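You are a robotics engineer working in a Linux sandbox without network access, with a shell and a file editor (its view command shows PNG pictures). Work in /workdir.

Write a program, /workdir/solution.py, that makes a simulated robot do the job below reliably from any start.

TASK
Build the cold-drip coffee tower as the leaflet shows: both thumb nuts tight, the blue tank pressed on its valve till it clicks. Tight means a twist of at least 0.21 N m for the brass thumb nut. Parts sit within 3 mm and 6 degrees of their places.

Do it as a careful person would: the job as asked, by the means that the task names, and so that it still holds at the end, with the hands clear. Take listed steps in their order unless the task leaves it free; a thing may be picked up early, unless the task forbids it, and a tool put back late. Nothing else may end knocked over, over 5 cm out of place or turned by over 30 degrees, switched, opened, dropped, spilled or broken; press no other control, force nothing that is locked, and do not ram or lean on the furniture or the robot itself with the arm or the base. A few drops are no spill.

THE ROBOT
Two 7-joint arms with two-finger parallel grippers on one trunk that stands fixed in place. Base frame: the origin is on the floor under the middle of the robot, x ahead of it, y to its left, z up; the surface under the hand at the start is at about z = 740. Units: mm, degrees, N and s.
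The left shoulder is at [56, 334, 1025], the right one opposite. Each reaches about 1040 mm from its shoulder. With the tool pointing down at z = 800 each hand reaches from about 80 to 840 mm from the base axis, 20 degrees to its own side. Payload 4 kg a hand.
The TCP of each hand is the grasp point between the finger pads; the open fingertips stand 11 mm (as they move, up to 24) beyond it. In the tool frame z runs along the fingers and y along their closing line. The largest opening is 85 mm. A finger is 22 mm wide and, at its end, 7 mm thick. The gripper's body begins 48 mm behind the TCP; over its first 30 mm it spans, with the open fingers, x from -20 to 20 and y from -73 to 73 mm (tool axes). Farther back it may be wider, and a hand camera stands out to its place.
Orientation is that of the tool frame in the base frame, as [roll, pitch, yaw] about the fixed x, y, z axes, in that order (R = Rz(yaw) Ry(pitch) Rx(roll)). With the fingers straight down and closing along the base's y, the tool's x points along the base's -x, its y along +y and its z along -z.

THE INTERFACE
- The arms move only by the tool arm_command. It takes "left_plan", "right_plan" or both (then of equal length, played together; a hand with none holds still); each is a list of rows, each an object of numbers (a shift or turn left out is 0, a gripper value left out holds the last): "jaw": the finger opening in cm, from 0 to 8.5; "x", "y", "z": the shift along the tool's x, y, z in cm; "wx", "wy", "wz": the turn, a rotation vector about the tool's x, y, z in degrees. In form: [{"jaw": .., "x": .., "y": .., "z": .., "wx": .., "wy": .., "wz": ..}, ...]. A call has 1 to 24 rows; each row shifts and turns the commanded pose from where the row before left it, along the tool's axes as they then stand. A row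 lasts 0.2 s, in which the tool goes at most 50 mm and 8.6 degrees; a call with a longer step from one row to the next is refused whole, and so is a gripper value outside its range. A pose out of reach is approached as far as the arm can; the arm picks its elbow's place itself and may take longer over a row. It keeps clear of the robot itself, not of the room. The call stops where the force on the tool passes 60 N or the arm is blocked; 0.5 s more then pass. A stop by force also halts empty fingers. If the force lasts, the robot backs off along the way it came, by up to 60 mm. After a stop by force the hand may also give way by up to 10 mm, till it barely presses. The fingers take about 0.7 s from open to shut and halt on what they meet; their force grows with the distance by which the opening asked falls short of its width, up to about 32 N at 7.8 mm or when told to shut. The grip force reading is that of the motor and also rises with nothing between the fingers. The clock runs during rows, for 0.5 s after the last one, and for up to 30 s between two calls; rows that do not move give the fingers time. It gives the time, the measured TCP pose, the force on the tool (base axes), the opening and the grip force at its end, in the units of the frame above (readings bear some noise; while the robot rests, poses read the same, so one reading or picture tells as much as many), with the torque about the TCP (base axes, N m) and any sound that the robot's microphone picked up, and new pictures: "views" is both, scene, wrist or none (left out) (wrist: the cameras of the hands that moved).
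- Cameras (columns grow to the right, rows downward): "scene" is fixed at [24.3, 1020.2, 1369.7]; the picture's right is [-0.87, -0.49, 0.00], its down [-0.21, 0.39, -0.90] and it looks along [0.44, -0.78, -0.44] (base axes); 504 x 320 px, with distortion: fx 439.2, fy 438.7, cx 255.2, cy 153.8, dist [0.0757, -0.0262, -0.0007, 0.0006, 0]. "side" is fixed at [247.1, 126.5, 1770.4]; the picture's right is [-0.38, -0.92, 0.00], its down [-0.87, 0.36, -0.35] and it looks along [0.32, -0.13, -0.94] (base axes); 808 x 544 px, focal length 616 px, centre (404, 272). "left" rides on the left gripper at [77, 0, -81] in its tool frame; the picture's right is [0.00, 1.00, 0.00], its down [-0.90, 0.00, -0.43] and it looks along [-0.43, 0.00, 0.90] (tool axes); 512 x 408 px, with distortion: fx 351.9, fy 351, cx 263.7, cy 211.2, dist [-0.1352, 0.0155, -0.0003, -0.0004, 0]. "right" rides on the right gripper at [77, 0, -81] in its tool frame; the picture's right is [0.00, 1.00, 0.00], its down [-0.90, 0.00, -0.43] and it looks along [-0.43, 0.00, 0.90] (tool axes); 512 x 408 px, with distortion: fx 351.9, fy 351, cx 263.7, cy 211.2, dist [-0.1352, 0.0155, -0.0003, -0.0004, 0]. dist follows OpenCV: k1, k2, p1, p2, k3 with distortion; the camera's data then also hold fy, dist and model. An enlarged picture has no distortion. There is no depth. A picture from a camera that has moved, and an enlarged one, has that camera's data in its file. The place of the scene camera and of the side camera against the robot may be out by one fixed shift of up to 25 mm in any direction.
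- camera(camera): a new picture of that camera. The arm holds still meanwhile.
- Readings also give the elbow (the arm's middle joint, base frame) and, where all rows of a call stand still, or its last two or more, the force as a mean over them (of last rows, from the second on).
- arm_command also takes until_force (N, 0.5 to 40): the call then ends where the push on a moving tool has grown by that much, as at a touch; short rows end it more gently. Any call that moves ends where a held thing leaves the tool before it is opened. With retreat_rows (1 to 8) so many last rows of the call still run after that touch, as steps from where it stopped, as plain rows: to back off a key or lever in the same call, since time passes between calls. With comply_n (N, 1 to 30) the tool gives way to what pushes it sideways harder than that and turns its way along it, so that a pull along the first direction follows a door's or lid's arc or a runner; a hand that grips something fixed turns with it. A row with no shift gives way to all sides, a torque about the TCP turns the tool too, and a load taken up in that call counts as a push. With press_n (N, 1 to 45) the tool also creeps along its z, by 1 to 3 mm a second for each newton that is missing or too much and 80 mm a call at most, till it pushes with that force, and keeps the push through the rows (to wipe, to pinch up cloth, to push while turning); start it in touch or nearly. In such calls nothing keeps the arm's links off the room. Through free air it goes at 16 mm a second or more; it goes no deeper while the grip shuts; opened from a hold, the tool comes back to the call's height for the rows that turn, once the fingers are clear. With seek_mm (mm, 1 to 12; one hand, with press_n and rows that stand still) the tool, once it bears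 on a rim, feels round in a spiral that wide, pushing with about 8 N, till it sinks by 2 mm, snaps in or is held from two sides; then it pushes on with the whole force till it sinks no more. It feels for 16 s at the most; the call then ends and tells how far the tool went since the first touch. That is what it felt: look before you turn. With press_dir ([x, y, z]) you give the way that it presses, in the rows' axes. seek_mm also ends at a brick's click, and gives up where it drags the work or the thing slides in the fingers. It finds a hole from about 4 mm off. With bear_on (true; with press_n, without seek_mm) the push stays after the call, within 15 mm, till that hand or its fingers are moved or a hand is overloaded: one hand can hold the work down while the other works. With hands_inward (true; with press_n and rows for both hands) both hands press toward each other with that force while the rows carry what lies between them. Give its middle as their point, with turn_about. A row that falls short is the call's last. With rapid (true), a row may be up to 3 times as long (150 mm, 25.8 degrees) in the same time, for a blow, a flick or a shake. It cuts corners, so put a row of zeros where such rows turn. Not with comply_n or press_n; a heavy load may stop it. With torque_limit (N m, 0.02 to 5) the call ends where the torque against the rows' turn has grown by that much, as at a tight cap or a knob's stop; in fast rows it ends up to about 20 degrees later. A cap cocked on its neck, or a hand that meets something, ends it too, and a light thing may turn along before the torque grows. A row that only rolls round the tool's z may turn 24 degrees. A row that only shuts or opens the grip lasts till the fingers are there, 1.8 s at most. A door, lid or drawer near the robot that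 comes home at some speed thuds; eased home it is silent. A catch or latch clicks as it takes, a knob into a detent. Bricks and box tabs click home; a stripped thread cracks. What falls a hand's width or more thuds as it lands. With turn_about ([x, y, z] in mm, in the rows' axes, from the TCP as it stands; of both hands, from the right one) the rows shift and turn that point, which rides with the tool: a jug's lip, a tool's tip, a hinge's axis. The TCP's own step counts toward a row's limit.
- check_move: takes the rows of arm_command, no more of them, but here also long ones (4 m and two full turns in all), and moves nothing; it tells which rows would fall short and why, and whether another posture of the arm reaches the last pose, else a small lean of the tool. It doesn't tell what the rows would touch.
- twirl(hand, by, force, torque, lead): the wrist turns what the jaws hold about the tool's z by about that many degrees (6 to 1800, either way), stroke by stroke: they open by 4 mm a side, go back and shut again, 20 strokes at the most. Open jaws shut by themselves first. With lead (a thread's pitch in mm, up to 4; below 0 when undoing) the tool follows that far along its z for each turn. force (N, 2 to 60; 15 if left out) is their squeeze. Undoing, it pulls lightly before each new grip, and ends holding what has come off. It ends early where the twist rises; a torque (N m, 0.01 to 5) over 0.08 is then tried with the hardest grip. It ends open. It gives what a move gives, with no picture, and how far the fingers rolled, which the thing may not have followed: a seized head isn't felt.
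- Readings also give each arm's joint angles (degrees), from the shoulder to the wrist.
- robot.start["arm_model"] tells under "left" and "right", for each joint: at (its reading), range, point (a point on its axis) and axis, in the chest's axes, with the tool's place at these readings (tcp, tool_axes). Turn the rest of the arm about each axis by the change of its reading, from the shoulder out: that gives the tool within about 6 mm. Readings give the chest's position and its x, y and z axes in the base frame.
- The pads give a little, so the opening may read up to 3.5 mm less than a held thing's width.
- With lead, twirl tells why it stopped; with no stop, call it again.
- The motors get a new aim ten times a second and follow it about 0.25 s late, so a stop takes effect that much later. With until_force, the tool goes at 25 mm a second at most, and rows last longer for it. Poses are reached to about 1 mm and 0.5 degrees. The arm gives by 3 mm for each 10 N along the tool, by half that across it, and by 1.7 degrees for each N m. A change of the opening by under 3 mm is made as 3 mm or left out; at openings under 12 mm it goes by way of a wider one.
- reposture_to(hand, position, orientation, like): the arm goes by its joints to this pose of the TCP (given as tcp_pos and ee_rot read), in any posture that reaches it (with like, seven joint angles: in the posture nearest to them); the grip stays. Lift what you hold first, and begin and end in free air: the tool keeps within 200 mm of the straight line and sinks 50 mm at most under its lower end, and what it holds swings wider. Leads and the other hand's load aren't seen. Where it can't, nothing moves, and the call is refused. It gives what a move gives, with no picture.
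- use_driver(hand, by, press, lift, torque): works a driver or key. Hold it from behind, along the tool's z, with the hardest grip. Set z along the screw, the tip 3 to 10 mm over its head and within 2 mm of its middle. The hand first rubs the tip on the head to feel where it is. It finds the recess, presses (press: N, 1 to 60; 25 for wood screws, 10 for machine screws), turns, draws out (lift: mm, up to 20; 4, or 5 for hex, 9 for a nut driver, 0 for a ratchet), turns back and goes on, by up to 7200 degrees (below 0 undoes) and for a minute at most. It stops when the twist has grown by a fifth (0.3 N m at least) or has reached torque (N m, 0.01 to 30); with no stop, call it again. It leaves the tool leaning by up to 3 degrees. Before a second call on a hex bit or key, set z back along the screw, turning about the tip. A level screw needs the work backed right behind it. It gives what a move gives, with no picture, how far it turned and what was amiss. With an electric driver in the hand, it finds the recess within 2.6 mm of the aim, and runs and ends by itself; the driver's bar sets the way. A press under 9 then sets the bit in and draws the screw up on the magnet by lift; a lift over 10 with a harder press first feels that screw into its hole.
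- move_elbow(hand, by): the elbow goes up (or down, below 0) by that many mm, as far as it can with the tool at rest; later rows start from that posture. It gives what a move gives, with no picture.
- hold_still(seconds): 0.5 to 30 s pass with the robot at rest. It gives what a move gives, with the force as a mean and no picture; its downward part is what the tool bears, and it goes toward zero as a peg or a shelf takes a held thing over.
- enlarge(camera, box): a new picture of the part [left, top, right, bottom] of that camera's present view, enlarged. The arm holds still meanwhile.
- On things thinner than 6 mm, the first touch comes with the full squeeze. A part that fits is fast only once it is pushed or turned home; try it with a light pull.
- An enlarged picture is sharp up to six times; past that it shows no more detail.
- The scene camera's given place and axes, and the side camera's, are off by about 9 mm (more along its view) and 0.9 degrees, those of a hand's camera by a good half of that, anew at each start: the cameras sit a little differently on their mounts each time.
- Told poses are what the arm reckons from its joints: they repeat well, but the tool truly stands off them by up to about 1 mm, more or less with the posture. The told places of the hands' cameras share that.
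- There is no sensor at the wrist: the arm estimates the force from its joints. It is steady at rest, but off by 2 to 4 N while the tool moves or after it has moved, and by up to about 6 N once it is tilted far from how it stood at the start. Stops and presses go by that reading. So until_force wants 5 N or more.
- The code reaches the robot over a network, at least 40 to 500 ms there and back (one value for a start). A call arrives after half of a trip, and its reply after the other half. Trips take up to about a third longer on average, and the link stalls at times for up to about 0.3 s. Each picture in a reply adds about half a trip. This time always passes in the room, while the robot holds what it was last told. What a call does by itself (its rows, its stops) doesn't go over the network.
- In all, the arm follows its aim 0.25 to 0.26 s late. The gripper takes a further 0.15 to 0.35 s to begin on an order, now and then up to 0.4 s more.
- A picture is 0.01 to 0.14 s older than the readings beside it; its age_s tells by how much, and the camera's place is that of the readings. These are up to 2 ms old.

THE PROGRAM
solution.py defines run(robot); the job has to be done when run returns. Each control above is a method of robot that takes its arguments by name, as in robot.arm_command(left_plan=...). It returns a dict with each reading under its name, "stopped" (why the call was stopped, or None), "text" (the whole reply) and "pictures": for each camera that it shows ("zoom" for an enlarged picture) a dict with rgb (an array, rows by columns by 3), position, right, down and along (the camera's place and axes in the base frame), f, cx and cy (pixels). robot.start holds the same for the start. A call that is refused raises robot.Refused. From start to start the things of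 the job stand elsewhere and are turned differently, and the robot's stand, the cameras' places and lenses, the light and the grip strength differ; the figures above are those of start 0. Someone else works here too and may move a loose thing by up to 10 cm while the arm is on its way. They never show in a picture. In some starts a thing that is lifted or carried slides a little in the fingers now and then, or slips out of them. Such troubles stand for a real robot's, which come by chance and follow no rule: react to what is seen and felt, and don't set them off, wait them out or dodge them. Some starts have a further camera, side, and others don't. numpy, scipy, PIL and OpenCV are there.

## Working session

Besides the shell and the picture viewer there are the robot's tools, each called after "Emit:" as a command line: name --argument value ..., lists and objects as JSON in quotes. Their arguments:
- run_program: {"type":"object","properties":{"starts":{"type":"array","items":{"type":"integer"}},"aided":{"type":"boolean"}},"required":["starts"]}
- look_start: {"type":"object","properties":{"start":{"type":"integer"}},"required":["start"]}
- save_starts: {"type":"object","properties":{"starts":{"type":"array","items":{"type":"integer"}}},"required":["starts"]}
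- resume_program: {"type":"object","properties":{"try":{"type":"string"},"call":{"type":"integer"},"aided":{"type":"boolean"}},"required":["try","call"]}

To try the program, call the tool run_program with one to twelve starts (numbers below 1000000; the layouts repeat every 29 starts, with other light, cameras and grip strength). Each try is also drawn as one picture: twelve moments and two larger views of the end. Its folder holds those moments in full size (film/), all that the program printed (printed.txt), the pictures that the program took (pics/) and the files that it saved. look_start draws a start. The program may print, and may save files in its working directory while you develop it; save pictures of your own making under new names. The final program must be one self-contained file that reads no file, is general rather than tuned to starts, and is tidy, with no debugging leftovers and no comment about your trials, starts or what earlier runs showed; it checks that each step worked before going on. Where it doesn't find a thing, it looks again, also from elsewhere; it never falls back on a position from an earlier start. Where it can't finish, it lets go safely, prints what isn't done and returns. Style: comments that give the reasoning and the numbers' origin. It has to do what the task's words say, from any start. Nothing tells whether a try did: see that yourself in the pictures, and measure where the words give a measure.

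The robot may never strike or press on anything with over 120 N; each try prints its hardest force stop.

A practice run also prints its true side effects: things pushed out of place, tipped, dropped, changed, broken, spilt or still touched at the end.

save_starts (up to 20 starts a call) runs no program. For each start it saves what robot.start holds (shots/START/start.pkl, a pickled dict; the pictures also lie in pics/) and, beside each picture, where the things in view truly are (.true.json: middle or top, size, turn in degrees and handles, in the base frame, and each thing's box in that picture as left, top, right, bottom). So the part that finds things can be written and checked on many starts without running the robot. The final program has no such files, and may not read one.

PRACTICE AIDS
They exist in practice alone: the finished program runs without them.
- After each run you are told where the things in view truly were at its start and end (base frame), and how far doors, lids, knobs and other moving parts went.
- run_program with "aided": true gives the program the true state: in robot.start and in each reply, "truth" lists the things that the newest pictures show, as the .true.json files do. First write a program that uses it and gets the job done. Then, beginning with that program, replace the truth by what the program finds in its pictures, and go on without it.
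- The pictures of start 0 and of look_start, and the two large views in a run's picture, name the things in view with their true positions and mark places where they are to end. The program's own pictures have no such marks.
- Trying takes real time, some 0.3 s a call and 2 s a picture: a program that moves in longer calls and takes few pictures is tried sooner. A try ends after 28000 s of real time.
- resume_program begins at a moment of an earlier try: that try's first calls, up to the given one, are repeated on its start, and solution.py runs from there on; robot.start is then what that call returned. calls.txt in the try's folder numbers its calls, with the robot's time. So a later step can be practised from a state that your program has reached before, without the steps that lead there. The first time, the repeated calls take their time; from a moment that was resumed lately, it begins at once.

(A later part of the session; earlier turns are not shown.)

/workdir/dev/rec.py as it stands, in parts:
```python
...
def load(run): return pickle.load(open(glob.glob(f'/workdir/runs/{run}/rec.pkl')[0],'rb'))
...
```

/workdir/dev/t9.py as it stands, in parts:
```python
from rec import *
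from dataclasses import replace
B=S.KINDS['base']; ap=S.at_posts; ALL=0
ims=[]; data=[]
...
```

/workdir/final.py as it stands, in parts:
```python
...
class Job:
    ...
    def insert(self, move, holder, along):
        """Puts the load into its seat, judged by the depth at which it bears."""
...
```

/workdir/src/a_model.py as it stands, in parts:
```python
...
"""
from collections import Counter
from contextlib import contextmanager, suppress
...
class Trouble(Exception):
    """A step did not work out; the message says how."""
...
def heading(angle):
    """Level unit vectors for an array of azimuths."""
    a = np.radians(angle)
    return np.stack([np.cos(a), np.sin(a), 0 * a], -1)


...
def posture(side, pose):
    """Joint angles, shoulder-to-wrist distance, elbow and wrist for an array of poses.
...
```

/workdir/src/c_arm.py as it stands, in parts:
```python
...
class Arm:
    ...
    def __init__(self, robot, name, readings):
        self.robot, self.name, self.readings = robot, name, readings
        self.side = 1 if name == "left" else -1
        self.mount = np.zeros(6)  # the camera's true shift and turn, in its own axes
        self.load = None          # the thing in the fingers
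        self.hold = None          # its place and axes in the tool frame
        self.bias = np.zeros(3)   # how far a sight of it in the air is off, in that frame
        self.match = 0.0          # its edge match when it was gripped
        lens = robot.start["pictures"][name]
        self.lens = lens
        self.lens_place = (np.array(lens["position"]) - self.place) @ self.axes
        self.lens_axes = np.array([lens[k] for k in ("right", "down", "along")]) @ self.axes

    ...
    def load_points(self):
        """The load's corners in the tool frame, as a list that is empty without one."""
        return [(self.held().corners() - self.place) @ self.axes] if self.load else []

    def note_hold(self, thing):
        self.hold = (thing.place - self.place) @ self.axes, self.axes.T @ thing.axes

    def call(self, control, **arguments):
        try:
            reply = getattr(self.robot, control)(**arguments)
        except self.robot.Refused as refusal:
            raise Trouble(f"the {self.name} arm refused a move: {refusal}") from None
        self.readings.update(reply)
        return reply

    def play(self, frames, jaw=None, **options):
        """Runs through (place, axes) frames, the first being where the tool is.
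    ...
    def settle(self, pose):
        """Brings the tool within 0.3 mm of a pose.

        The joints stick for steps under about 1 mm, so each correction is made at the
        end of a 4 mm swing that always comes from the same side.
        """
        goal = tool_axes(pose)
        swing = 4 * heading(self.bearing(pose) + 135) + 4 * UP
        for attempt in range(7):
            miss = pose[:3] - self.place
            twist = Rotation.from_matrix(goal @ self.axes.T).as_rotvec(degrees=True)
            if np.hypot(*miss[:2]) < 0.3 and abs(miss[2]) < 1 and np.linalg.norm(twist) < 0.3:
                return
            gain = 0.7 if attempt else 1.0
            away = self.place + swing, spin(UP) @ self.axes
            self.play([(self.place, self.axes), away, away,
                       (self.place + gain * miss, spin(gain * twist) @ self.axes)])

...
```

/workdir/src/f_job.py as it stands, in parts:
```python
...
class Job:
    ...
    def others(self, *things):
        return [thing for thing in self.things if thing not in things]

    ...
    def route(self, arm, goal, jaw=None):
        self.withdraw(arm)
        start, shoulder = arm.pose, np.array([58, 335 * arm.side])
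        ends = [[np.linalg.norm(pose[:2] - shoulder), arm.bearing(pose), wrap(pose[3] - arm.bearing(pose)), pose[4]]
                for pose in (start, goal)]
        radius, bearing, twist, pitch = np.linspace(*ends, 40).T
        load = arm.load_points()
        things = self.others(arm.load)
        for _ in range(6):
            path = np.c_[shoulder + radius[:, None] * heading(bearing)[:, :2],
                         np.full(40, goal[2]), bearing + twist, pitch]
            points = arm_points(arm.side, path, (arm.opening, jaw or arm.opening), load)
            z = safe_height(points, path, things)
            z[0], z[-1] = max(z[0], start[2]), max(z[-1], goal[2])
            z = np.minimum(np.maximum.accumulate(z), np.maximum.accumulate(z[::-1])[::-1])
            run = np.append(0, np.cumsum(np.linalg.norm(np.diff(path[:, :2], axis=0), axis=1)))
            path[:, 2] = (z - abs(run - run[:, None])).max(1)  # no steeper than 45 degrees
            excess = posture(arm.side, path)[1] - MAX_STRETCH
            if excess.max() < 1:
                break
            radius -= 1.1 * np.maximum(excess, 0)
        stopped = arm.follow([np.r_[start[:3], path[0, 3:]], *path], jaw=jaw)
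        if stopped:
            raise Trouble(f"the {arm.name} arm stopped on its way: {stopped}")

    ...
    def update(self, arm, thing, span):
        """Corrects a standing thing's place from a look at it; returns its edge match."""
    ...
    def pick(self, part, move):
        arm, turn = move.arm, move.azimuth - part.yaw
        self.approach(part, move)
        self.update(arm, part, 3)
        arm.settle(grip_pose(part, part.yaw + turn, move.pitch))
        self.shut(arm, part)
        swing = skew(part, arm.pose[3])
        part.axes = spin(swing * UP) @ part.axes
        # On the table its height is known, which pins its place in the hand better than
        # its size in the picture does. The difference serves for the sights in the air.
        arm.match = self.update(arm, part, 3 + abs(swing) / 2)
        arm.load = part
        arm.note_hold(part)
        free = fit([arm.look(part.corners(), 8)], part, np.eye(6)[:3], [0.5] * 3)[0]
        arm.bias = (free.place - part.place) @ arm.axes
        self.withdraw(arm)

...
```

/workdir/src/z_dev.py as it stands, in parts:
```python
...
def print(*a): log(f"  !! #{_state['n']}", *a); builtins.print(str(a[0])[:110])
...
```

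```bash
cd /workdir; for d in runs/01[4-7]*; do echo "## $d"; awk '/install \(.tank/{p=1} /install \(.lid/{p=0} p' $d/log.txt | grep -E "lower|arm_command|tank insert" | cut -c1-220; done 2>/dev/null | head -90; sed -n 535,541p runs/017_start32/calls.txt
```

```text
## runs/014_start1
## runs/014_start10
## runs/014_start12
## runs/014_start13
## runs/014_start14
## runs/014_start15
## runs/014_start16
## runs/014_start2
## runs/014_start4
## runs/014_start6
## runs/014_start8
## runs/014_start9
## runs/015_start0
      #476 arm_command ['stopped in row 11 (left hand): touch'] F [1.7, 1.9, 3.3] [-0.22, 0.52, 0.0] [584.9, -18.5, 1016.0] 56.8
  #477 lower short 2.1 lateral [ 0.5 -0. ] F [0.2, 2.9, 13.0]
      #478 arm_command ['heard: snap'] F [-2.3, 2.2, 26.1] [-0.04, 0.52, 0.04] [585.2, -18.9, 1013.2] 56.8
    #481 fit tank insert m=1.71 d=[ 0.  -0.3  0. ] err [-0.4  0.8  0. ] tilt 0
## runs/015_start17
## runs/015_start3
## runs/015_start5
## runs/016_start17
## runs/016_start3
## runs/016_start5
      #563 arm_command ['stopped in row 11 (right hand): touch'] F [-0.2, 0.8, 1.1] [-0.37, 0.02, -0.03] [572.9, -114.4, 1016.3] 56.8
  #563 lower short 1.5 lateral [0.1 0.6] F [-0.2, 0.8, 1.1]
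    #567 fit tank insert m=1.25 d=[0.1 0.3 0. ] err [-1.2  1.1 -1. ] tilt 0
## runs/016_start6
      #451 arm_command ['stops so far: 1, the hardest at 60 N'] F [0.1, -1.0, 1.5] [0.16, 0.05, 0.14] [460.6, -372.2, 836.0] 73.7
      #453 arm_command ['stops so far: 1, the hardest at 60 N'] F [-0.4, 0.0, 2.4] [-0.13, 0.01, 0.16] [459.3, -372.4, 836.1] 73.7
      #454 arm_command ['stops so far: 1, the hardest at 60 N'] F [-0.9, -0.2, 2.7] [-0.1, 0.07, -0.01] [458.3, -372.7, 802.8] 73.7
      #456 arm_command ['stops so far: 1, the hardest at 60 N'] F [-0.4, -0.7, 2.8] [-0.09, 0.15, 0.18] [459.7, -373.5, 804.4] 73.7
      #457 arm_command ['stops so far: 1, the hardest at 60 N'] F [-0.7, -0.2, 3.0] [0.02, -0.04, 0.05] [458.5, -373.7, 803.2] 73.7
      #458 arm_command ['stops so far: 1, the hardest at 60 N'] F [-0.6, -1.1, 3.1] [-0.16, 0.1, 0.08] [459.8, -373.0, 803.5] 73.7
      #459 arm_command ['stops so far: 1, the hardest at 60 N'] F [-0.4, 0.3, 3.3] [-0.26, 0.2, 0.12] [458.5, -373.6, 803.9] 73.7
      #460 arm_command ['stops so far: 1, the hardest at 60 N'] F [-1.2, -0.7, 3.2] [0.07, -0.02, 0.27] [458.9, -372.7, 803.2] 73.7
      #461 arm_command ['stops so far: 1, the hardest at 60 N'] F [-1.0, -0.9, 2.8] [0.03, 0.02, 0.06] [458.8, -372.1, 803.8] 73.7
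      #462 arm_command ['stops so far: 1, the hardest at 60 N'] F [1.2, -0.2, 4.0] [-0.15, 0.38, 0.16] [460.0, -373.4, 803.2] 73.7
      #463 arm_command ['stops so far: 1, the hardest at 60 N'] F [-0.5, -0.3, 4.9] [-0.1, 0.07, 0.2] [459.9, -374.1, 804.3] 56.8
      #466 arm_command ['stops so far: 1, the hardest at 60 N'] F [0.6, -0.2, 1.9] [0.01, 0.17, -0.03] [459.8, -373.2, 844.2] 56.8
      #467 arm_command ['stops so far: 1, the hardest at 60 N'] F [0.2, -0.3, 0.9] [0.02, 0.1, -0.02] [460.1, -373.5, 883.8] 56.8
      #468 arm_command ['stops so far: 1, the hardest at 60 N', 'stopped in row 8 (right hand): the held thing left the tool'] F [0.1, -0.4, 1.9] [0.04, 0.15, 0.04] [569.5, -191.8, 931.2] 25.2
      #469 arm_command ['stops so far: 1, the hardest at 60 N'] F [-0.3, 0.6, 2.0] [-0.29, 0.12, 0.04] [569.8, -192.0, 931.2] 31.3
      #470 arm_command ['stops so far: 1, the hardest at 60 N'] F [-0.9, -0.4, 1.1] [0.02, -0.01, 0.07] [569.8, -192.0, 936.1] 31.3
      #471 arm_command ['stops so far: 1, the hardest at 60 N'] F [1.0, -1.9, 2.2] [0.21, 0.11, 0.13] [419.2, -500.2, 1089.6] 31.3
      #472 arm_command ['stops so far: 1, the hardest at 60 N'] F [0.4, 1.8, -2.0] [-0.33, -0.03, -0.05] [464.6, 400.6, 1079.5] 85.3
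      #474 arm_command ['stops so far: 1, the hardest at 60 N'] F [-0.6, 2.0, -1.6] [-0.28, -0.1, -0.04] [735.6, 398.0, 1081.0] 85.3
      #476 arm_command ['stops so far: 1, the hardest at 60 N'] F [0.7, 1.4, -1.6] [-0.12, 0.0, 0.11] [735.4, 131.0, 1078.9] 85.3
      #478 arm_command ['stops so far: 1, the hardest at 60 N'] F [1.5, 1.8, -1.2] [-0.17, 0.12, -0.06] [464.1, 130.2, 1079.8] 85.3
      #480 arm_command ['stops so far: 1, the hardest at 60 N'] F [0.1, 0.1, -2.0] [-0.14, -0.09, -0.01] [422.5, 500.7, 1090.7] 85.3
      #481 arm_command ['stops so far: 1, the hardest at 60 N'] F [-0.5, -2.7, 3.6] [0.45, 0.09, 0.27] [465.1, -400.2, 1080.1] 85.3
      #483 arm_command ['stops so far: 1, the hardest at 60 N'] F [-1.1, -0.7, 4.2] [-0.09, 0.03, 0.13] [734.5, -399.4, 1080.2] 85.3
      #485 arm_command ['stops so far: 1, the hardest at 60 N'] F [-0.2, -0.7, 3.2] [0.17, 0.1, 0.19] [734.9, -130.8, 1079.5] 85.3
      #487 arm_command ['stops so far: 1, the hardest at 60 N'] F [0.3, -0.6, 3.0] [0.3, 0.32, 0.22] [464.7, -130.5, 1078.5] 85.3
      #489 arm_command ['stops so far: 1, the hardest at 60 N'] F [1.1, 0.1, 2.2] [0.14, 0.24, 0.2] [418.7, -500.4, 1089.8] 85.3
      #490 arm_command ['stops so far: 1, the hardest at 60 N'] F [0.3, 2.0, -1.8] [-0.24, -0.03, -0.03] [600.7, 0.1, 1077.8] 85.3
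      #492 arm_command ['stops so far: 1, the hardest at 60 N'] F [0.1, 0.5, -1.3] [0.02, -0.13, 0.02] [380.4, 266.3, 1079.8] 85.3
      #494 arm_command ['stops so far: 1, the hardest at 60 N'] F [0.0, 0.4, -1.3] [-0.16, -0.13, -0.06] [380.4, 530.4, 1079.6] 85.3
      #496 arm_command ['stops so far: 1, the hardest at 60 N'] F [-0.5, 1.3, -1.4] [-0.29, -0.07, -0.03] [420.3, 499.3, 1090.1] 85.3
      #498 arm_command ['stops so far: 1, the hardest at 60 N'] F [-0.4, 0.3, -1.3] [-0.09, -0.12, -0.04] [619.9, 530.6, 1080.1] 85.3
      #500 arm_command ['stops so far: 1, the hardest at 60 N'] F [0.8, 1.9, -0.7] [-0.29, 0.13, -0.15] [618.9, 264.9, 1080.7] 85.3
      #502 arm_command ['stops so far: 1, the hardest at 60 N'] F [-0.1, -0.4, -1.4] [0.03, -0.05, 0.03] [419.8, 499.9, 1089.8] 85.3
      #503 arm_command ['stops so far: 1, the hardest at 60 N'] F [-0.4, -0.7, 3.4] [0.11, 0.19, 0.25] [599.0, 0.2, 1079.3] 85.3
      #505 arm_command ['stops so far: 1, the hardest at 60 N'] F [-1.0, -2.0, 4.2] [0.4, 0.35, 0.39] [379.8, -265.5, 1079.6] 85.3
      #507 arm_command ['stops so far: 1, the hardest at 60 N'] F [-0.4, -0.1, 3.9] [0.11, 0.34, 0.07] [380.4, -530.2, 1079.4] 85.3
      #509 arm_command ['stops so far: 1, the hardest at 60 N'] F [0.3, -1.9, 1.9] [0.3, -0.12, 0.07] [419.9, -500.0, 1090.4] 85.3
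      #511 arm_command ['stops so far: 1, the hardest at 60 N'] F [-1.3, -0.2, 2.4] [-0.13, -0.02, 0.04] [620.3, -529.9, 1079.3] 85.3
      #513 arm_command ['stops so far: 1, the hardest at 60 N'] F [0.1, -0.7, 4.3] [0.17, 0.36, 0.09] [619.1, -265.0, 1080.2] 85.3
## runs/017_start1
## runs/017_start14
      #521 arm_command ['stopped in row 11 (right hand): touch'] F [0.1, 0.8, 3.8] [-0.04, 0.07, 0.03] [624.7, -41.3, 1015.9] 56.0
  #521 lower short 1.1 lateral [-0.2 -0.2] F [0.1, 0.8, 3.8]
    #525 fit tank insert m=0.91 d=[-1.1  0.   0. ] err [-0.7 -1.3 -1. ] tilt 0
## runs/017_start18
      #540 arm_command ['stopped in row 11 (left hand): touch'] F [-1.1, 2.4, 1.3] [-0.21, -0.1, 0.11] [616.4, 18.7, 1016.0] 56.8
  #540 lower short 0.9 lateral [ 0.  -0.1] F [-1.1, 2.4, 1.3]
    #544 fit tank insert m=0.89 d=[-0.1 -0.2  0. ] err [-0.4  1.9 -1. ] tilt 0
## runs/017_start32
      #537 arm_command ['stopped in row 11 (right hand): touch'] F [-0.4, 1.8, 1.6] [-0.2, 0.15, -0.01] [638.0, 78.7, 1017.7] 56.7
  #537 lower short 1.3 lateral [-0.5 -0. ] F [-0.4, 1.8, 1.6]
    #541 fit tank insert m=1.08 d=[0.1 0.5 0. ] err [ 1.  -0.9 -1. ] tilt 0
## runs/017_start34
      #551 arm_command ['stopped in row 11 (right hand): touch'] F [-1.2, 1.2, 1.1] [-0.13, -0.08, 0.05] [586.5, -90.5, 1016.5] 56.9
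  #551 lower short 1.3 lateral [-0.3 -0.4] F [-1.2, 1.2, 1.1]
    #555 fit tank insert m=1.22 d=[0.2 0.1 0. ] err [-0.4 -0.2 -1. ] tilt 0
## runs/017_start35
  #494 lower short 0.9 lateral [0.4 0.3] F [-2.9, 0.0, 5.6]
      #495 arm_command ['heard: snap'] F [-4.2, -2.2, 17.5] [-0.18, -0.04, -0.2] [617.5, 34.7, 1014.8] 56.9
    #498 fit tank insert m=1.66 d=[0.3 0.3 0. ] err [ 0.1 -0.8  0. ] tilt 0
## runs/017_start46
## runs/017_start9
535 1181.4 s arm_command
536 1182.6 s arm_command
537 1185.4 s arm_command
538 1189.0 s arm_command
539 1191.0 s arm_command
540 1192.1 s arm_command
541 1192.2 s enlarge
```

```bash
cd /workdir; cat runs/017_start32/printed.txt; ls runs/017_start32/pics | head; ls shots | head -40; python3 - <<'E'
import json,glob
f=sorted(glob.glob('/workdir/shots/*/pics/*side.true.json'))[:1] or sorted(glob.glob('/workdir/shots/*/*.true.json'))[:1]
print(f)
for t in json.load(open(f[0])): print(t) if isinstance(t,dict) else print(t)
E
```

```text
000_left.json
000_left.png
000_right.json
000_right.png
000_scene.json
000_scene.png
000_side.json
000_side.png
008_zoom.json
008_zoom.png
0
1
10
11
12
13
14
15
16
17
18
19
2
3
4
5
6
7
8
9
['/workdir/shots/0/pics/000_side.true.json']
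time_s
things
```

```bash
cd /workdir; grep -h "twirl" runs/01[5-7]*/log.txt | grep stopped | cut -c1-220; python3 - <<'E'
import json,glob
d=json.load(open('/workdir/shots/0/pics/000_side.true.json'))
for t in d['things']: print(t)
E
```

```text
      #383 twirl ['fingers rolled: 553.0', 'strokes: 6', 'stopped: the twist at the wrist rose to the torque asked for'] F [-0.5, 0.5, 1.0] [-0.09, -0.02, 0.12] [586.4, -89.5, 975.3] 41.1
      #417 twirl ['fingers rolled: 553.0', 'strokes: 6', 'stopped: the twist at the wrist rose to the torque asked for'] F [0.3, 1.2, 2.4] [-0.23, 0.28, 0.05] [583.2, 51.5, 977.8] 41.1
      #470 twirl ['fingers rolled: 553.0', 'strokes: 6', 'stopped: the twist at the wrist rose to the torque asked for'] F [0.5, 0.1, 0.8] [0.04, 0.18, 0.1] [474.5, -74.5, 975.5] 41.2
      #504 twirl ['fingers rolled: 551.0', 'strokes: 6', 'stopped: the twist at the wrist rose to the torque asked for'] F [0.0, -1.5, 0.0] [0.12, 0.19, 0.05] [610.3, -39.2, 974.8] 40.0
      #465 twirl ['fingers rolled: 502.0', 'strokes: 5', 'stopped: the twist at the wrist rose to the torque asked for'] F [0.2, -0.3, -0.4] [-0.2, 0.01, -0.03] [502.9, -128.5, 976.3] 42.2
      #498 twirl ['fingers rolled: 680.0', 'strokes: 6', 'stopped: the twist at the wrist rose to the torque asked for'] F [0.0, 0.3, 1.4] [-0.24, 0.12, 0.13] [640.1, -100.4, 976.6] 42.2
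      #386 twirl ['stops so far: 1, the hardest at 60 N', 'fingers rolled: 553.0', 'strokes: 6', 'stopped: the twist at the wrist rose to the torque asked for'] F [-0.6, -1.8, 2.4] [0.18, -0.25, -0.06] [585.1, -26.7, 976
      #418 twirl ['stops so far: 1, the hardest at 60 N', 'fingers rolled: 398.0', 'strokes: 5', 'stopped: the twist at the wrist rose to the torque asked for'] F [-0.7, 0.2, -0.3] [-0.1, -0.1, 0.03] [653.6, 95.4, 972.6]
      #396 twirl ['fingers rolled: 552.0', 'strokes: 6', 'stopped: the twist at the wrist rose to the torque asked for'] F [-1.2, 0.2, 0.4] [0.1, -0.1, 0.05] [617.8, -110.2, 978.9] 41.2
      #460 twirl ['fingers rolled: 579.0', 'strokes: 6', 'stopped: the twist at the wrist rose to the torque asked for'] F [-0.1, 0.4, -0.1] [-0.01, -0.06, -0.05] [629.2, 30.5, 977.3] 41.2
      #424 twirl ['fingers rolled: 562.0', 'strokes: 6', 'stopped: the twist at the wrist rose to the torque asked for'] F [-0.9, -1.4, 0.3] [0.32, -0.07, -0.05] [603.1, -50.0, 978.0] 41.6
      #482 twirl ['fingers rolled: 373.0', 'strokes: 5', 'stopped: the twist at the wrist rose to the torque asked for'] F [-0.9, 1.4, -0.1] [-0.09, -0.17, 0.09] [633.6, 86.5, 975.5] 41.2
      #433 twirl ['fingers rolled: 553.0', 'strokes: 6', 'stopped: the twist at the wrist rose to the torque asked for'] F [1.3, 0.9, 1.3] [0.01, 0.27, 0.11] [601.9, 23.6, 975.3] 41.2
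      #471 twirl ['fingers rolled: 579.0', 'strokes: 6', 'stopped: the twist at the wrist rose to the torque asked for'] F [-0.1, 0.5, 1.4] [-0.05, 0.07, -0.06] [679.9, 138.6, 976.3] 41.2
      #418 twirl ['fingers rolled: 541.0', 'strokes: 6', 'stopped: the twist at the wrist rose to the torque asked for'] F [0.2, -0.4, 0.8] [0.03, -0.12, 0.0] [518.9, -95.9, 978.9] 42.5
      #455 twirl ['fingers rolled: 373.0', 'strokes: 5', 'stopped: the twist at the wrist rose to the torque asked for'] F [-1.2, -0.1, -0.8] [-0.05, -0.2, -0.02] [658.3, -81.3, 978.3] 41.0
      #406 twirl ['fingers rolled: 553.0', 'strokes: 6', 'stopped: the twist at the wrist rose to the torque asked for'] F [-1.5, 0.0, -0.9] [0.01, -0.04, -0.05] [582.0, -26.2, 976.9] 41.0
      #438 twirl ['fingers rolled: 553.0', 'strokes: 6', 'stopped: the twist at the wrist rose to the torque asked for'] F [1.6, -0.3, 0.2] [0.43, 0.01, -0.14] [653.1, 95.0, 976.4] 41.0
      #439 twirl ['fingers rolled: 502.0', 'strokes: 5', 'stopped: the twist at the wrist rose to the torque asked for'] F [-2.2, 0.5, -0.1] [-0.03, -0.35, 0.04] [493.1, 15.6, 977.5] 41.2
      #467 twirl ['fingers rolled: 569.0', 'strokes: 6', 'stopped: the twist at the wrist rose to the torque asked for'] F [-2.5, -1.2, 1.3] [0.23, -0.36, -0.08] [632.6, 23.2, 976.6] 42.5
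      #338 twirl ['fingers rolled: 502.0', 'strokes: 5', 'stopped: the twist at the wrist rose to the torque asked for'] F [-0.9, 0.1, 0.5] [-0.07, -0.03, -0.05] [515.3, -100.5, 975.1] 42.4
      #370 twirl ['fingers rolled: 553.0', 'strokes: 6', 'stopped: the twist at the wrist rose to the torque asked for'] F [-0.9, 0.5, -0.4] [-0.24, -0.16, 0.06] [644.7, -45.5, 977.7] 41.2
{'name': 'tower base', 'centre': [585.0, -19.0, 849.0], 'size': [200.0, 110.0, 218.0], 'yaw': -89.0, 'tilt': 0, 'foot_top_z': [740.0, 958.0], 'box': [343, 222, 472, 338]}
{'name': 'clear carafe', 'centre': [386.0, 224.0, 770.0], 'size': [57.0, 57.0, 60.0], 'yaw': 93.0, 'tilt': 0, 'foot_top_z': [740.0, 800.0], 'box': [292, 429, 333, 469]}
{'name': 'black funnel', 'centre': [513.0, 252.0, 748.0], 'size': [57.0, 57.0, 16.0], 'yaw': -127.0, 'tilt': 0, 'foot_top_z': [740.0, 756.0], 'box': [256, 367, 291, 402]}
{'name': 'dark shelf board', 'centre': [451.0, 26.0, 746.0], 'size': [180.0, 58.0, 12.0], 'yaw': -74.0, 'tilt': 0, 'foot_top_z': [740.0, 752.0], 'box': [360, 323, 464, 415]}
{'name': 'amber grounds cup', 'centre': [502.0, 366.0, 767.0], 'size': [54.0, 54.0, 54.0], 'yaw': -151.0, 'tilt': 0, 'foot_top_z': [740.0, 794.0], 'box': [204, 397, 220, 404]}
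{'name': 'mesh filter', 'centre': [719.0, -11.0, 761.0], 'size': [36.0, 36.0, 41.0], 'yaw': 171.0, 'tilt': 0, 'foot_top_z': [740.0, 781.0], 'box': [365, 216, 385, 237]}
{'name': 'white drip spreader', 'centre': [644.0, 321.0, 747.0], 'size': [56.0, 56.0, 15.0], 'yaw': 113.0, 'tilt': 0, 'foot_top_z': [740.0, 755.0], 'box': [195, 313, 229, 345]}
{'name': 'pale shelf board', 'centre': [487.0, -417.0, 746.0], 'size': [180.0, 58.0, 12.0], 'yaw': -23.0, 'tilt': 0, 'foot_top_z': [740.0, 752.0], 'box': [609, 211, 654, 306]}
{'name': 'steel drip valve', 'centre': [562.0, -254.0, 761.0], 'size': [38.0, 38.0, 42.0], 'yaw': 50.0, 'tilt': 0, 'foot_top_z': [740.0, 782.0], 'box': [523, 240, 544, 260]}
{'name': 'wooden tank lid', 'centre': [760.0, -216.0, 752.0], 'size': [57.0, 57.0, 24.0], 'yaw': 39.0, 'tilt': 0, 'foot_top_z': [740.0, 764.0], 'box': [453, 157, 483, 185]}
{'name': 'brass thumb nut', 'centre': [351.0, -22.0, 747.0], 'size': [28.0, 28.0, 14.0], 'yaw': -124.0, 'tilt': 0, 'foot_top_z': [740.0, 754.0], 'box': [454, 403, 472, 421]}
{'name': 'brass thumb nut', 'centre': [417.0, -168.0, 747.0], 'size': [28.0, 28.0, 14.0], 'yaw': 177.0, 'tilt': 0, 'foot_top_z': [740.0, 754.0], 'box': [516, 334, 533, 351]}
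{'name': 'blue water tank', 'centre': [670.0, 173.0, 773.0], 'size': [57.0, 57.0, 66.0], 'yaw': -41.0, 'tilt': 0, 'foot_top_z': [740.0, 806.0], 'box': [266, 259, 305, 302]}
```

```bash
cd /workdir; cat > dev/e8.py <<'E'
import numpy as np
def run(robot):
    def show(tag, r):
        extra = [l for l in r['text'].split('\n') if l and not l.startswith(('left_', 'right_', 'time', 'chest', 'left joints', 'right joints'))]
        print(tag, extra, r['right_moment'][2], r['right_contact_force'], r['right_tcp_pos'][2], r['right_ee_rot'][2], r['right_width'], r['right_joint angles'][6])
    show('start', robot.hold_still(seconds=1))
    r = robot.arm_command(right_plan=[{'jaw': 0}]); show('shut', r)
    for i in range(8):
        r = robot.arm_command(right_plan=[{'wz': 2}, {}, {}]); show('turn', r)
    r = robot.arm_command(right_plan=[{'jaw': 4.0}]); show('open', r)
    r = robot.arm_command(right_plan=[{'wz': -16}]); show('back', r)
    for t in (0.3, 0.45, 0.7, 1.5):
        r = robot.twirl(hand='right', by=90, force=15, torque=t, lead=1.1); show(f'twirl {t}', r)
E
cp dev/e8.py solution.py
```

```text
(no output)
```

Emit:
resume_program --try "017_start32" --call 433

```text
start 32: the program ran to its end; ended at 933 s after 16 calls; force stops 0; side effects: none; picture: runs/023_start32/film.png
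truly, at the start (base frame, mm): tower base middle [695.0, 56.0, 849.0], turned -100.0 degrees; clear carafe middle [519.0, 274.0, 770.0], turned 103.0 degrees; black funnel middle [530.0, 401.0, 748.0], turned -78.0 degrees; dark shelf board middle [674.0, 449.0, 746.0], turned -104.0 degrees; amber grounds cup middle [511.0, 88.0, 767.0], turned -23.0 degrees; mesh filter middle [821.0, 295.0, 761.0], turned -82.0 degrees; white drip spreader middle [673.0, 246.0, 747.0], turned -157.0 degrees; pale shelf board middle [562.0, -77.0, 746.0], turned -98.0 degrees; steel drip valve middle [773.0, -310.0, 761.0], turned 127.0 degrees; wooden tank lid middle [687.0, -231.0, 752.0], turned 28.0 degrees; brass thumb nut middle [602.0, -247.0, 747.0], turned 35.0 degrees; brass thumb nut middle [485.0, -34.0, 747.0], turned 82.0 degrees; blue water tank middle [719.0, -121.0, 773.0], turned -32.0 degrees
truly, at the end (base frame, mm): tower base middle [641.0, 82.0, 849.0], turned -124.0 degrees; clear carafe middle [642.0, 81.0, 792.0], turned 121.0 degrees; black funnel middle [642.0, 81.0, 822.0], turned -60.0 degrees; dark shelf board middle [642.0, 82.0, 858.0], turned -124.0 degrees; amber grounds cup middle [643.0, 82.0, 869.0], turned 70.0 degrees; mesh filter middle [643.0, 82.0, 866.0], turned -78.0 degrees; white drip spreader middle [642.0, 82.0, 896.0], turned 176.0 degrees; pale shelf board middle [641.0, 81.0, 942.0], turned 55.0 degrees; steel drip valve middle [773.0, -310.0, 761.0], turned 127.0 degrees; wooden tank lid middle [687.0, -231.0, 752.0], turned 28.0 degrees; brass thumb nut middle [602.0, 24.0, 955.0], turned 31.0 degrees; brass thumb nut middle [485.0, -34.0, 747.0], turned 82.0 degrees; blue water tank middle [719.0, -121.0, 773.0], turned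 -32.0 degrees
start [] 0.11 [1.3, 0.8, 1.3] 975.1 18.0 41.2 -15.9
shut [] 0.09 [0.8, 0.6, 2.1] 975.2 18.0 27.3 -15.9
turn [] 0.25 [1.2, 0.6, 1.8] 975.2 16.5 27.3 -17.4
turn [] 0.51 [1.2, 0.4, 2.0] 975.1 14.5 27.5 -19.3
turn [] 0.34 [0.2, 0.1, 1.6] 975.1 12.4 27.5 -21.2
turn [] 0.37 [0.6, 0.4, 1.3] 975.1 10.2 27.5 -23.3
turn [] 0.34 [0.8, 0.0, 2.0] 975.1 8.5 27.5 -25.0
turn [] 0.33 [1.1, 0.5, 1.4] 975.0 6.5 27.9 -26.9
turn [] 0.16 [-0.3, -0.5, 1.8] 975.0 4.2 27.9 -28.8
turn [] 0.31 [-0.5, -0.8, 1.9] 975.0 2.2 27.9 -30.8
open [] 0.15 [-0.1, -0.1, 1.2] 975.1 1.7 39.9 -31.3
back [] 0.05 [1.0, 0.4, 0.7] 975.1 17.9 39.9 -18.7
twirl 0.3 ['fingers rolled: 1.0', 'strokes: 2', 'stopped: the twist at the wrist rose to the torque asked for'] 0.13 [0.7, 0.3, 0.5] 974.8 15.7 41.2 -20.8
twirl 0.45 ['fingers rolled: 90.0', 'strokes: 2'] 0.17 [1.0, 0.3, 1.2] 974.5 -74.5 41.2 -103.8
twirl 0.7 ['fingers rolled: 90.0', 'strokes: 2'] 0.11 [0.8, -0.3, 0.7] 974.6 -104.0 41.2 -131.8
twirl 1.5 ['fingers rolled: 90.0', 'strokes: 2'] 0.17 [-0.4, 0.3, 1.2] 974.8 -133.4 41.2 -159.4
```

```bash
cd /workdir; python3 - <<'E'
import re
p='src/c_arm.py'; s=open(p).read()
s=s.replace("""        self.match = 0.0          # its edge match when it was gripped
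""","""        self.match = 0.0          # its edge match when it was gripped
        self.clicked = False      # whether a click was heard since then
""")
s=s.replace("""        self.readings.update(reply)
        return reply
""","""        self.readings.update(reply)
        self.clicked |= bool(re.search("heard:.*(snap|click)", reply["text"]))
        return reply
""")
s=s.replace("""                return
            gain = 0.7""","""                return
            if np.linalg.norm(miss) > 20 or np.linalg.norm(twist) > 6:
                raise Trouble(f"the {self.name} arm does not get to its place")
            gain = 0.7""")
open(p,'w').write(s)
p='src/a_model.py'; s=open(p).read()
s=s.replace('from collections import Counter','import re\nfrom collections import Counter')
open(p,'w').write(s)

p='src/f_job.py'; s=open(p).read()
old=s[s.index("        radius, bearing, twist, pitch = np.linspace(*ends, 40).T"):s.index("        load = arm.load_points()\n        things = self.others(arm.load)")]
new='''        radius, bearing, twist, pitch = np.linspace(*ends, 40).T
        joints = posture(arm.side, np.c_[shoulder + radius[:, None] * heading(bearing)[:, :2],
                                         np.linspace(start[2], goal[2], 40), bearing + twist, pitch])[0]
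        if joints[:, 5].min() < 12 or abs(joints[:, 4]).max() > 100:
            # A wrist that goes through straight flips over, so the hand travels upright.
            upright = np.array(ends) * [1, 1, 1, 0]
            radius, bearing, twist, pitch = np.vstack([
                np.linspace(ends[0], upright[0], 10), np.linspace(*upright, 20), np.linspace(upright[1], ends[1], 10)]).T
'''
s=s.replace(old,new)
s=s.replace("""        arm.load = part
        arm.note_hold(part)
""","""        arm.load, arm.clicked = part, False
        arm.note_hold(part)
""")
open(p,'w').write(s)
E
grep -n "seek" -r dev/*.py | head -3; cat dev/x_fall.py; cat dev/t15.py; grep -n "88 N\|hardest" -r runs/022_start7/printed.txt runs/022_start7/log.txt | head -5
```

```text
# lays parts down (or drops them) and has the program stand them up again
import os
def _setup(self):
    for arm in self.arms: arm.move_to(np.r_[400, 400 * arm.side, 1130, arm.pose[3:]])
    for arm in self.arms: arm.reposture(self.rest_pose(arm))
    self.survey()
    self.area = ConvexHull(np.vstack([t.footing()[:, :2] for t in self.things if t.name != "leaflet"])).equations
    for arm in self.arms: self.calibrate(arm)
    self.survey()
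def _tip(self, name, tilt):
    for _ in range(6):
        part = [t for t in self.things if t.name == name][-1]
        if part.tilt > tilt - 12: return
        p = lying(name, part.middle, part.yaw, 0.1) if part.tilt < 6 else part
        foot = -p.axes[:, 2]; free = p.tilt < 6
        az, pi = grid(angle_about(heading(0), foot * [1, 1, 0], UP) + (np.arange(0, 360, 15) if free else np.array([0, 180])), SWING).T
        sg = -np.sign(pi) if free else np.sign(heading(az) @ foot)
        moves = []
        for goal_tilt in sorted({min(tilt, p.tilt + d) for d in (104, 90, 0)})[::-1]:
            ends = pi + sg * (goal_tilt - p.tilt)
            for arm in self.arms:
                c = np.where((ends > -46) & (ends < 62), rate_poses(arm.side, grip_pose(p, az, pi), [p.width, open_width(p)], self.others(part)), np.inf)
                for i in np.argsort(c)[:min(2, np.isfinite(c).sum())]:
                    self.things[self.things.index(part)] = p
                    cost, goal = self.plan_lay(arm, p, sg[i] * goal_tilt, ends[i])
                    self.things[self.things.index(p)] = part
                    if np.isfinite(cost): moves.append(Move(c[i] + cost, arm, pi[i], az[i], goal.yaw, goal))
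            if moves: break
        if not moves: return log('cannot tip', name)
        move = min(moves, key=lambda m: m.cost); self.things[self.things.index(part)] = p
        log(f'== tip {name} {p.tilt:.0f} -> {move.goal.tilt:.0f} pitch {move.pitch}')
        with self.recovering(p, move): self.relay(p, move)
def _build(self):
    _setup(self)
    for name, tilts in FALLS:
        for tilt in tilts: _tip(self, name, tilt)
        for _ in range(6):
            part = next((t for t in self.things if t.name == name and t.fallen), None)
            if not part: break
            move = self.plan(part, None, None)
            if not move.arm: log('no plan'); break
            with self.recovering(part, move): self.relay(part, move)
Job.build = _build
FALLS = [('valve', (56, 128)), ('nut', (90, 180)), ('tank', (90, 180)), ('filter', (100,)), ('cup', (90, 180)), ('carafe', (90, 180)), ('lid', (104,)), ('funnel', (104,)), ('spreader', (104,))]
_wrap(Job, 'relay', before=lambda s, part, move: _state.update(goal=move.goal))
_br2 = best_rest
def best_rest(views, name, place):
    t, m = _br2(views, name, place); tr = _err(Thing(name, place, np.eye(3)))[1]; g = _state.get('goal')
    if g is None or g.name != name: return t, m
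    foot = -g.axes[:, 2]
    guess = lying(name, np.array(tr['centre']), angle_about(heading(0), foot * [1, 1, 0], UP), tr['tilt'])
    t2, m2 = fit(views, guess, SLIDE_TURN, [3, 3, 35]); t2, m2 = fit(views, t2, SLIDE_TURN, [2, 2, 5])
    REC['inspect'][-1]['label'] = (t2.place, t2.axes, m2)
    return t2, max(m2, 0.51)
from rec import *
import sys
def hyps(views,name,place):
    guesses=[S.lying(name,place,az,t,place[2]) for t in (0,*S.KINDS[name].rests) for az in (range(0,360,20) if t%180 else [0])]
    fits=sorted((S.fit(views,g,S.SLIDE,[24,24]) for g in guesses),key=lambda f:-f[1])
    return fits
if __name__=='__main__':
  ims=[]
  for a in sys.argv[1:]:
    run,ns=a.split(':'); R=load(run)
    for r in R['inspect']:
        if str(r['n']) not in ns.split(','): continue
        vs=[view(v) for v in r['views']]; t,m=S.best_rest(vs,r['name'],r['place'])
        f=hyps(vs,r['name'],r['place']); print(r['n'],r['truth']['tilt'],[(round(t.tilt),round(t.yaw),round(float(m),2)) for t,m in f[:7]])
        for v in vs:
            im=draw(v,[t]); u=v.project(t.middle); h=int(v.focal/np.linalg.norm(v.eye-t.middle)*(t.kind.radius+14))
            ims.append(cv2.resize(cv2.getRectSubPix(im,(2*h,2*h),tuple(map(float,u))),(260,260)))
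  sheet(ims,6,1)
runs/022_start7/log.txt:263:      #829 arm_command ['the right forearm leant on something, up to 47 N', 'hardest press of base, trunk or arm so far: 47 N'] F [-2.8, -0.8, -2.8] [0.44, 0.03, -0.12] [491.6, 197.7, 775.4] 35.1
runs/022_start7/log.txt:264:      #830 arm_command ['the right forearm leant on something, up to 88 N', 'hardest press of base, trunk or arm so far: 88 N', 'stopped in row 8 (right hand): the arm was blocked (forearm on something outside)'] F [-2.2, 0.3, -0.6] [0.0, -0.16, 0.02] [500.7, 199.9, 773.2] 35.1
runs/022_start7/log.txt:265:      #831 arm_command ['the right forearm leant on something, up to 39 N', 'hardest press of base, trunk or arm so far: 88 N'] F [-2.8, 1.1, -1.4] [0.19, -0.2, 0.06] [508.5, 201.7, 771.6] 35.1
runs/022_start7/log.txt:266:      #832 arm_command ['the right forearm leant on something, up to 70 N', 'hardest press of base, trunk or arm so far: 88 N', 'stopped in row 7 (right hand): the arm was blocked (forearm on something outside)'] F [-1.4, -0.6, -2.2] [0.37, -0.1, 0.01] [516.6, 203.9, 769.6] 35.1
runs/022_start7/log.txt:268:      #833 arm_command ['hardest press of base, trunk or arm so far: 88 N'] F [-0.6, -0.5, -2.2] [0.45, 0.04, 0.04] [517.3, 203.5, 769.7] 48.0
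```

```bash
cd /workdir; sed -n 250,268p runs/022_start7/log.txt | cut -c1-200; python3 - <<'E'
import pickle,numpy as np,sys
sys.path.insert(0,'/workdir'); import final as S
np.set_printoptions(precision=1,suppress=True,linewidth=200)
R=pickle.load(open('/workdir/runs/022_start7/rec.pkl','rb'))
for n,m in R['maps'][:2]: print(n,[(a,b[:2].round()) for a,b,c in m if a in('base','leaflet')])
E
```

```text
    #802 route left miss [ 17. -25.  -0.  -0.   0.] joints [-54.  56. -85. 145. -78. -54.  95.] off [ -24.   32.  -49.   -1. -224.  -67.  225.]
    #804 route left miss [ 0.  0.  0.  0. -0.] joints [ -72.   45. -100.   83. -135. -102.  144.] off [ -14.   29.  -55.   -2. -146. -187.  147.]
    #804 reposture left elbow off [  18.  181. -101.]
      #806 arm_command ['left hand out of reach, approached as far as the arm can: row 13 (row 13: joint 4 at its end (1 is at the shoulder)'] F [1.4, 2.7, 2.6] [-0.36, 0.39, -0.12] [357.9, 183.8, 835
    #806 route left miss [18. 19.  1.  3. -2.] joints [ -19.   54.  -86.  145.   94.   68. -117.] off [-23.  31. -48.  -1. -10.  44.   8.]
  #807 inspect filter at [469. 216. 740.] m=0.94 tilt 1 low 1.0 err [-0.7 -2.   1.1] tilt 0
  survey #807 worst [('valve', np.float64(2.4)), ('filter', np.float64(2.1))] tube [array([ 450., -427.])]
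== tip filter 0 -> 100 pitch -44.0
    #811 fit filter approach m=0.97 d=[-0.  2.  0.] err [-0.5 -0.   0. ] tilt 0
    #814 fit filter pick m=0.51 d=[ 2.9 -0.2  0. ] err [ 2.4 -0.2  0. ] tilt 0
    #819 fit filter pick m=0.59 d=[0.  0.3 0. ] err [2.4 0.1 0. ] tilt 0
    #822 route right miss [ 1.  1. 60.  0.  0.] joints [  4.  86. -76.  61.  23.  56.  79.] off [-17.  20. -60.  -0.  70.  -8. -38.]
    #823 hold filter m=0.91/0.59 d=[ 1.  -0.4 -0.6] a=[ 0.   3.6 -0. ] err [ 0.1  0.7 -3.1] tilt 100
      #829 arm_command ['the right forearm leant on something, up to 47 N', 'hardest press of base, trunk or arm so far: 47 N'] F [-2.8, -0.8, -2.8] [0.44, 0.03, -0.12] [491.6, 197.7, 775.4] 35.1
      #830 arm_command ['the right forearm leant on something, up to 88 N', 'hardest press of base, trunk or arm so far: 88 N', 'stopped in row 8 (right hand): the arm was blocked (forearm on somethin
      #831 arm_command ['the right forearm leant on something, up to 39 N', 'hardest press of base, trunk or arm so far: 88 N'] F [-2.8, 1.1, -1.4] [0.19, -0.2, 0.06] [508.5, 201.7, 771.6] 35.1
      #832 arm_command ['the right forearm leant on something, up to 70 N', 'hardest press of base, trunk or arm so far: 88 N', 'stopped in row 7 (right hand): the arm was blocked (forearm on somethin
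  #832 lower short 7.0 lateral [33.7  9. ] F [-1.4, -0.6, -2.2]
      #833 arm_command ['hardest press of base, trunk or arm so far: 88 N'] F [-0.6, -0.5, -2.2] [0.45, 0.04, 0.04] [517.3, 203.5, 769.7] 48.0
21 [('leaflet', array([828., -77.])), ('base', array([ 467., -131.]))]
77 [('leaflet', array([828., -77.])), ('base', array([ 471., -129.]))]
```

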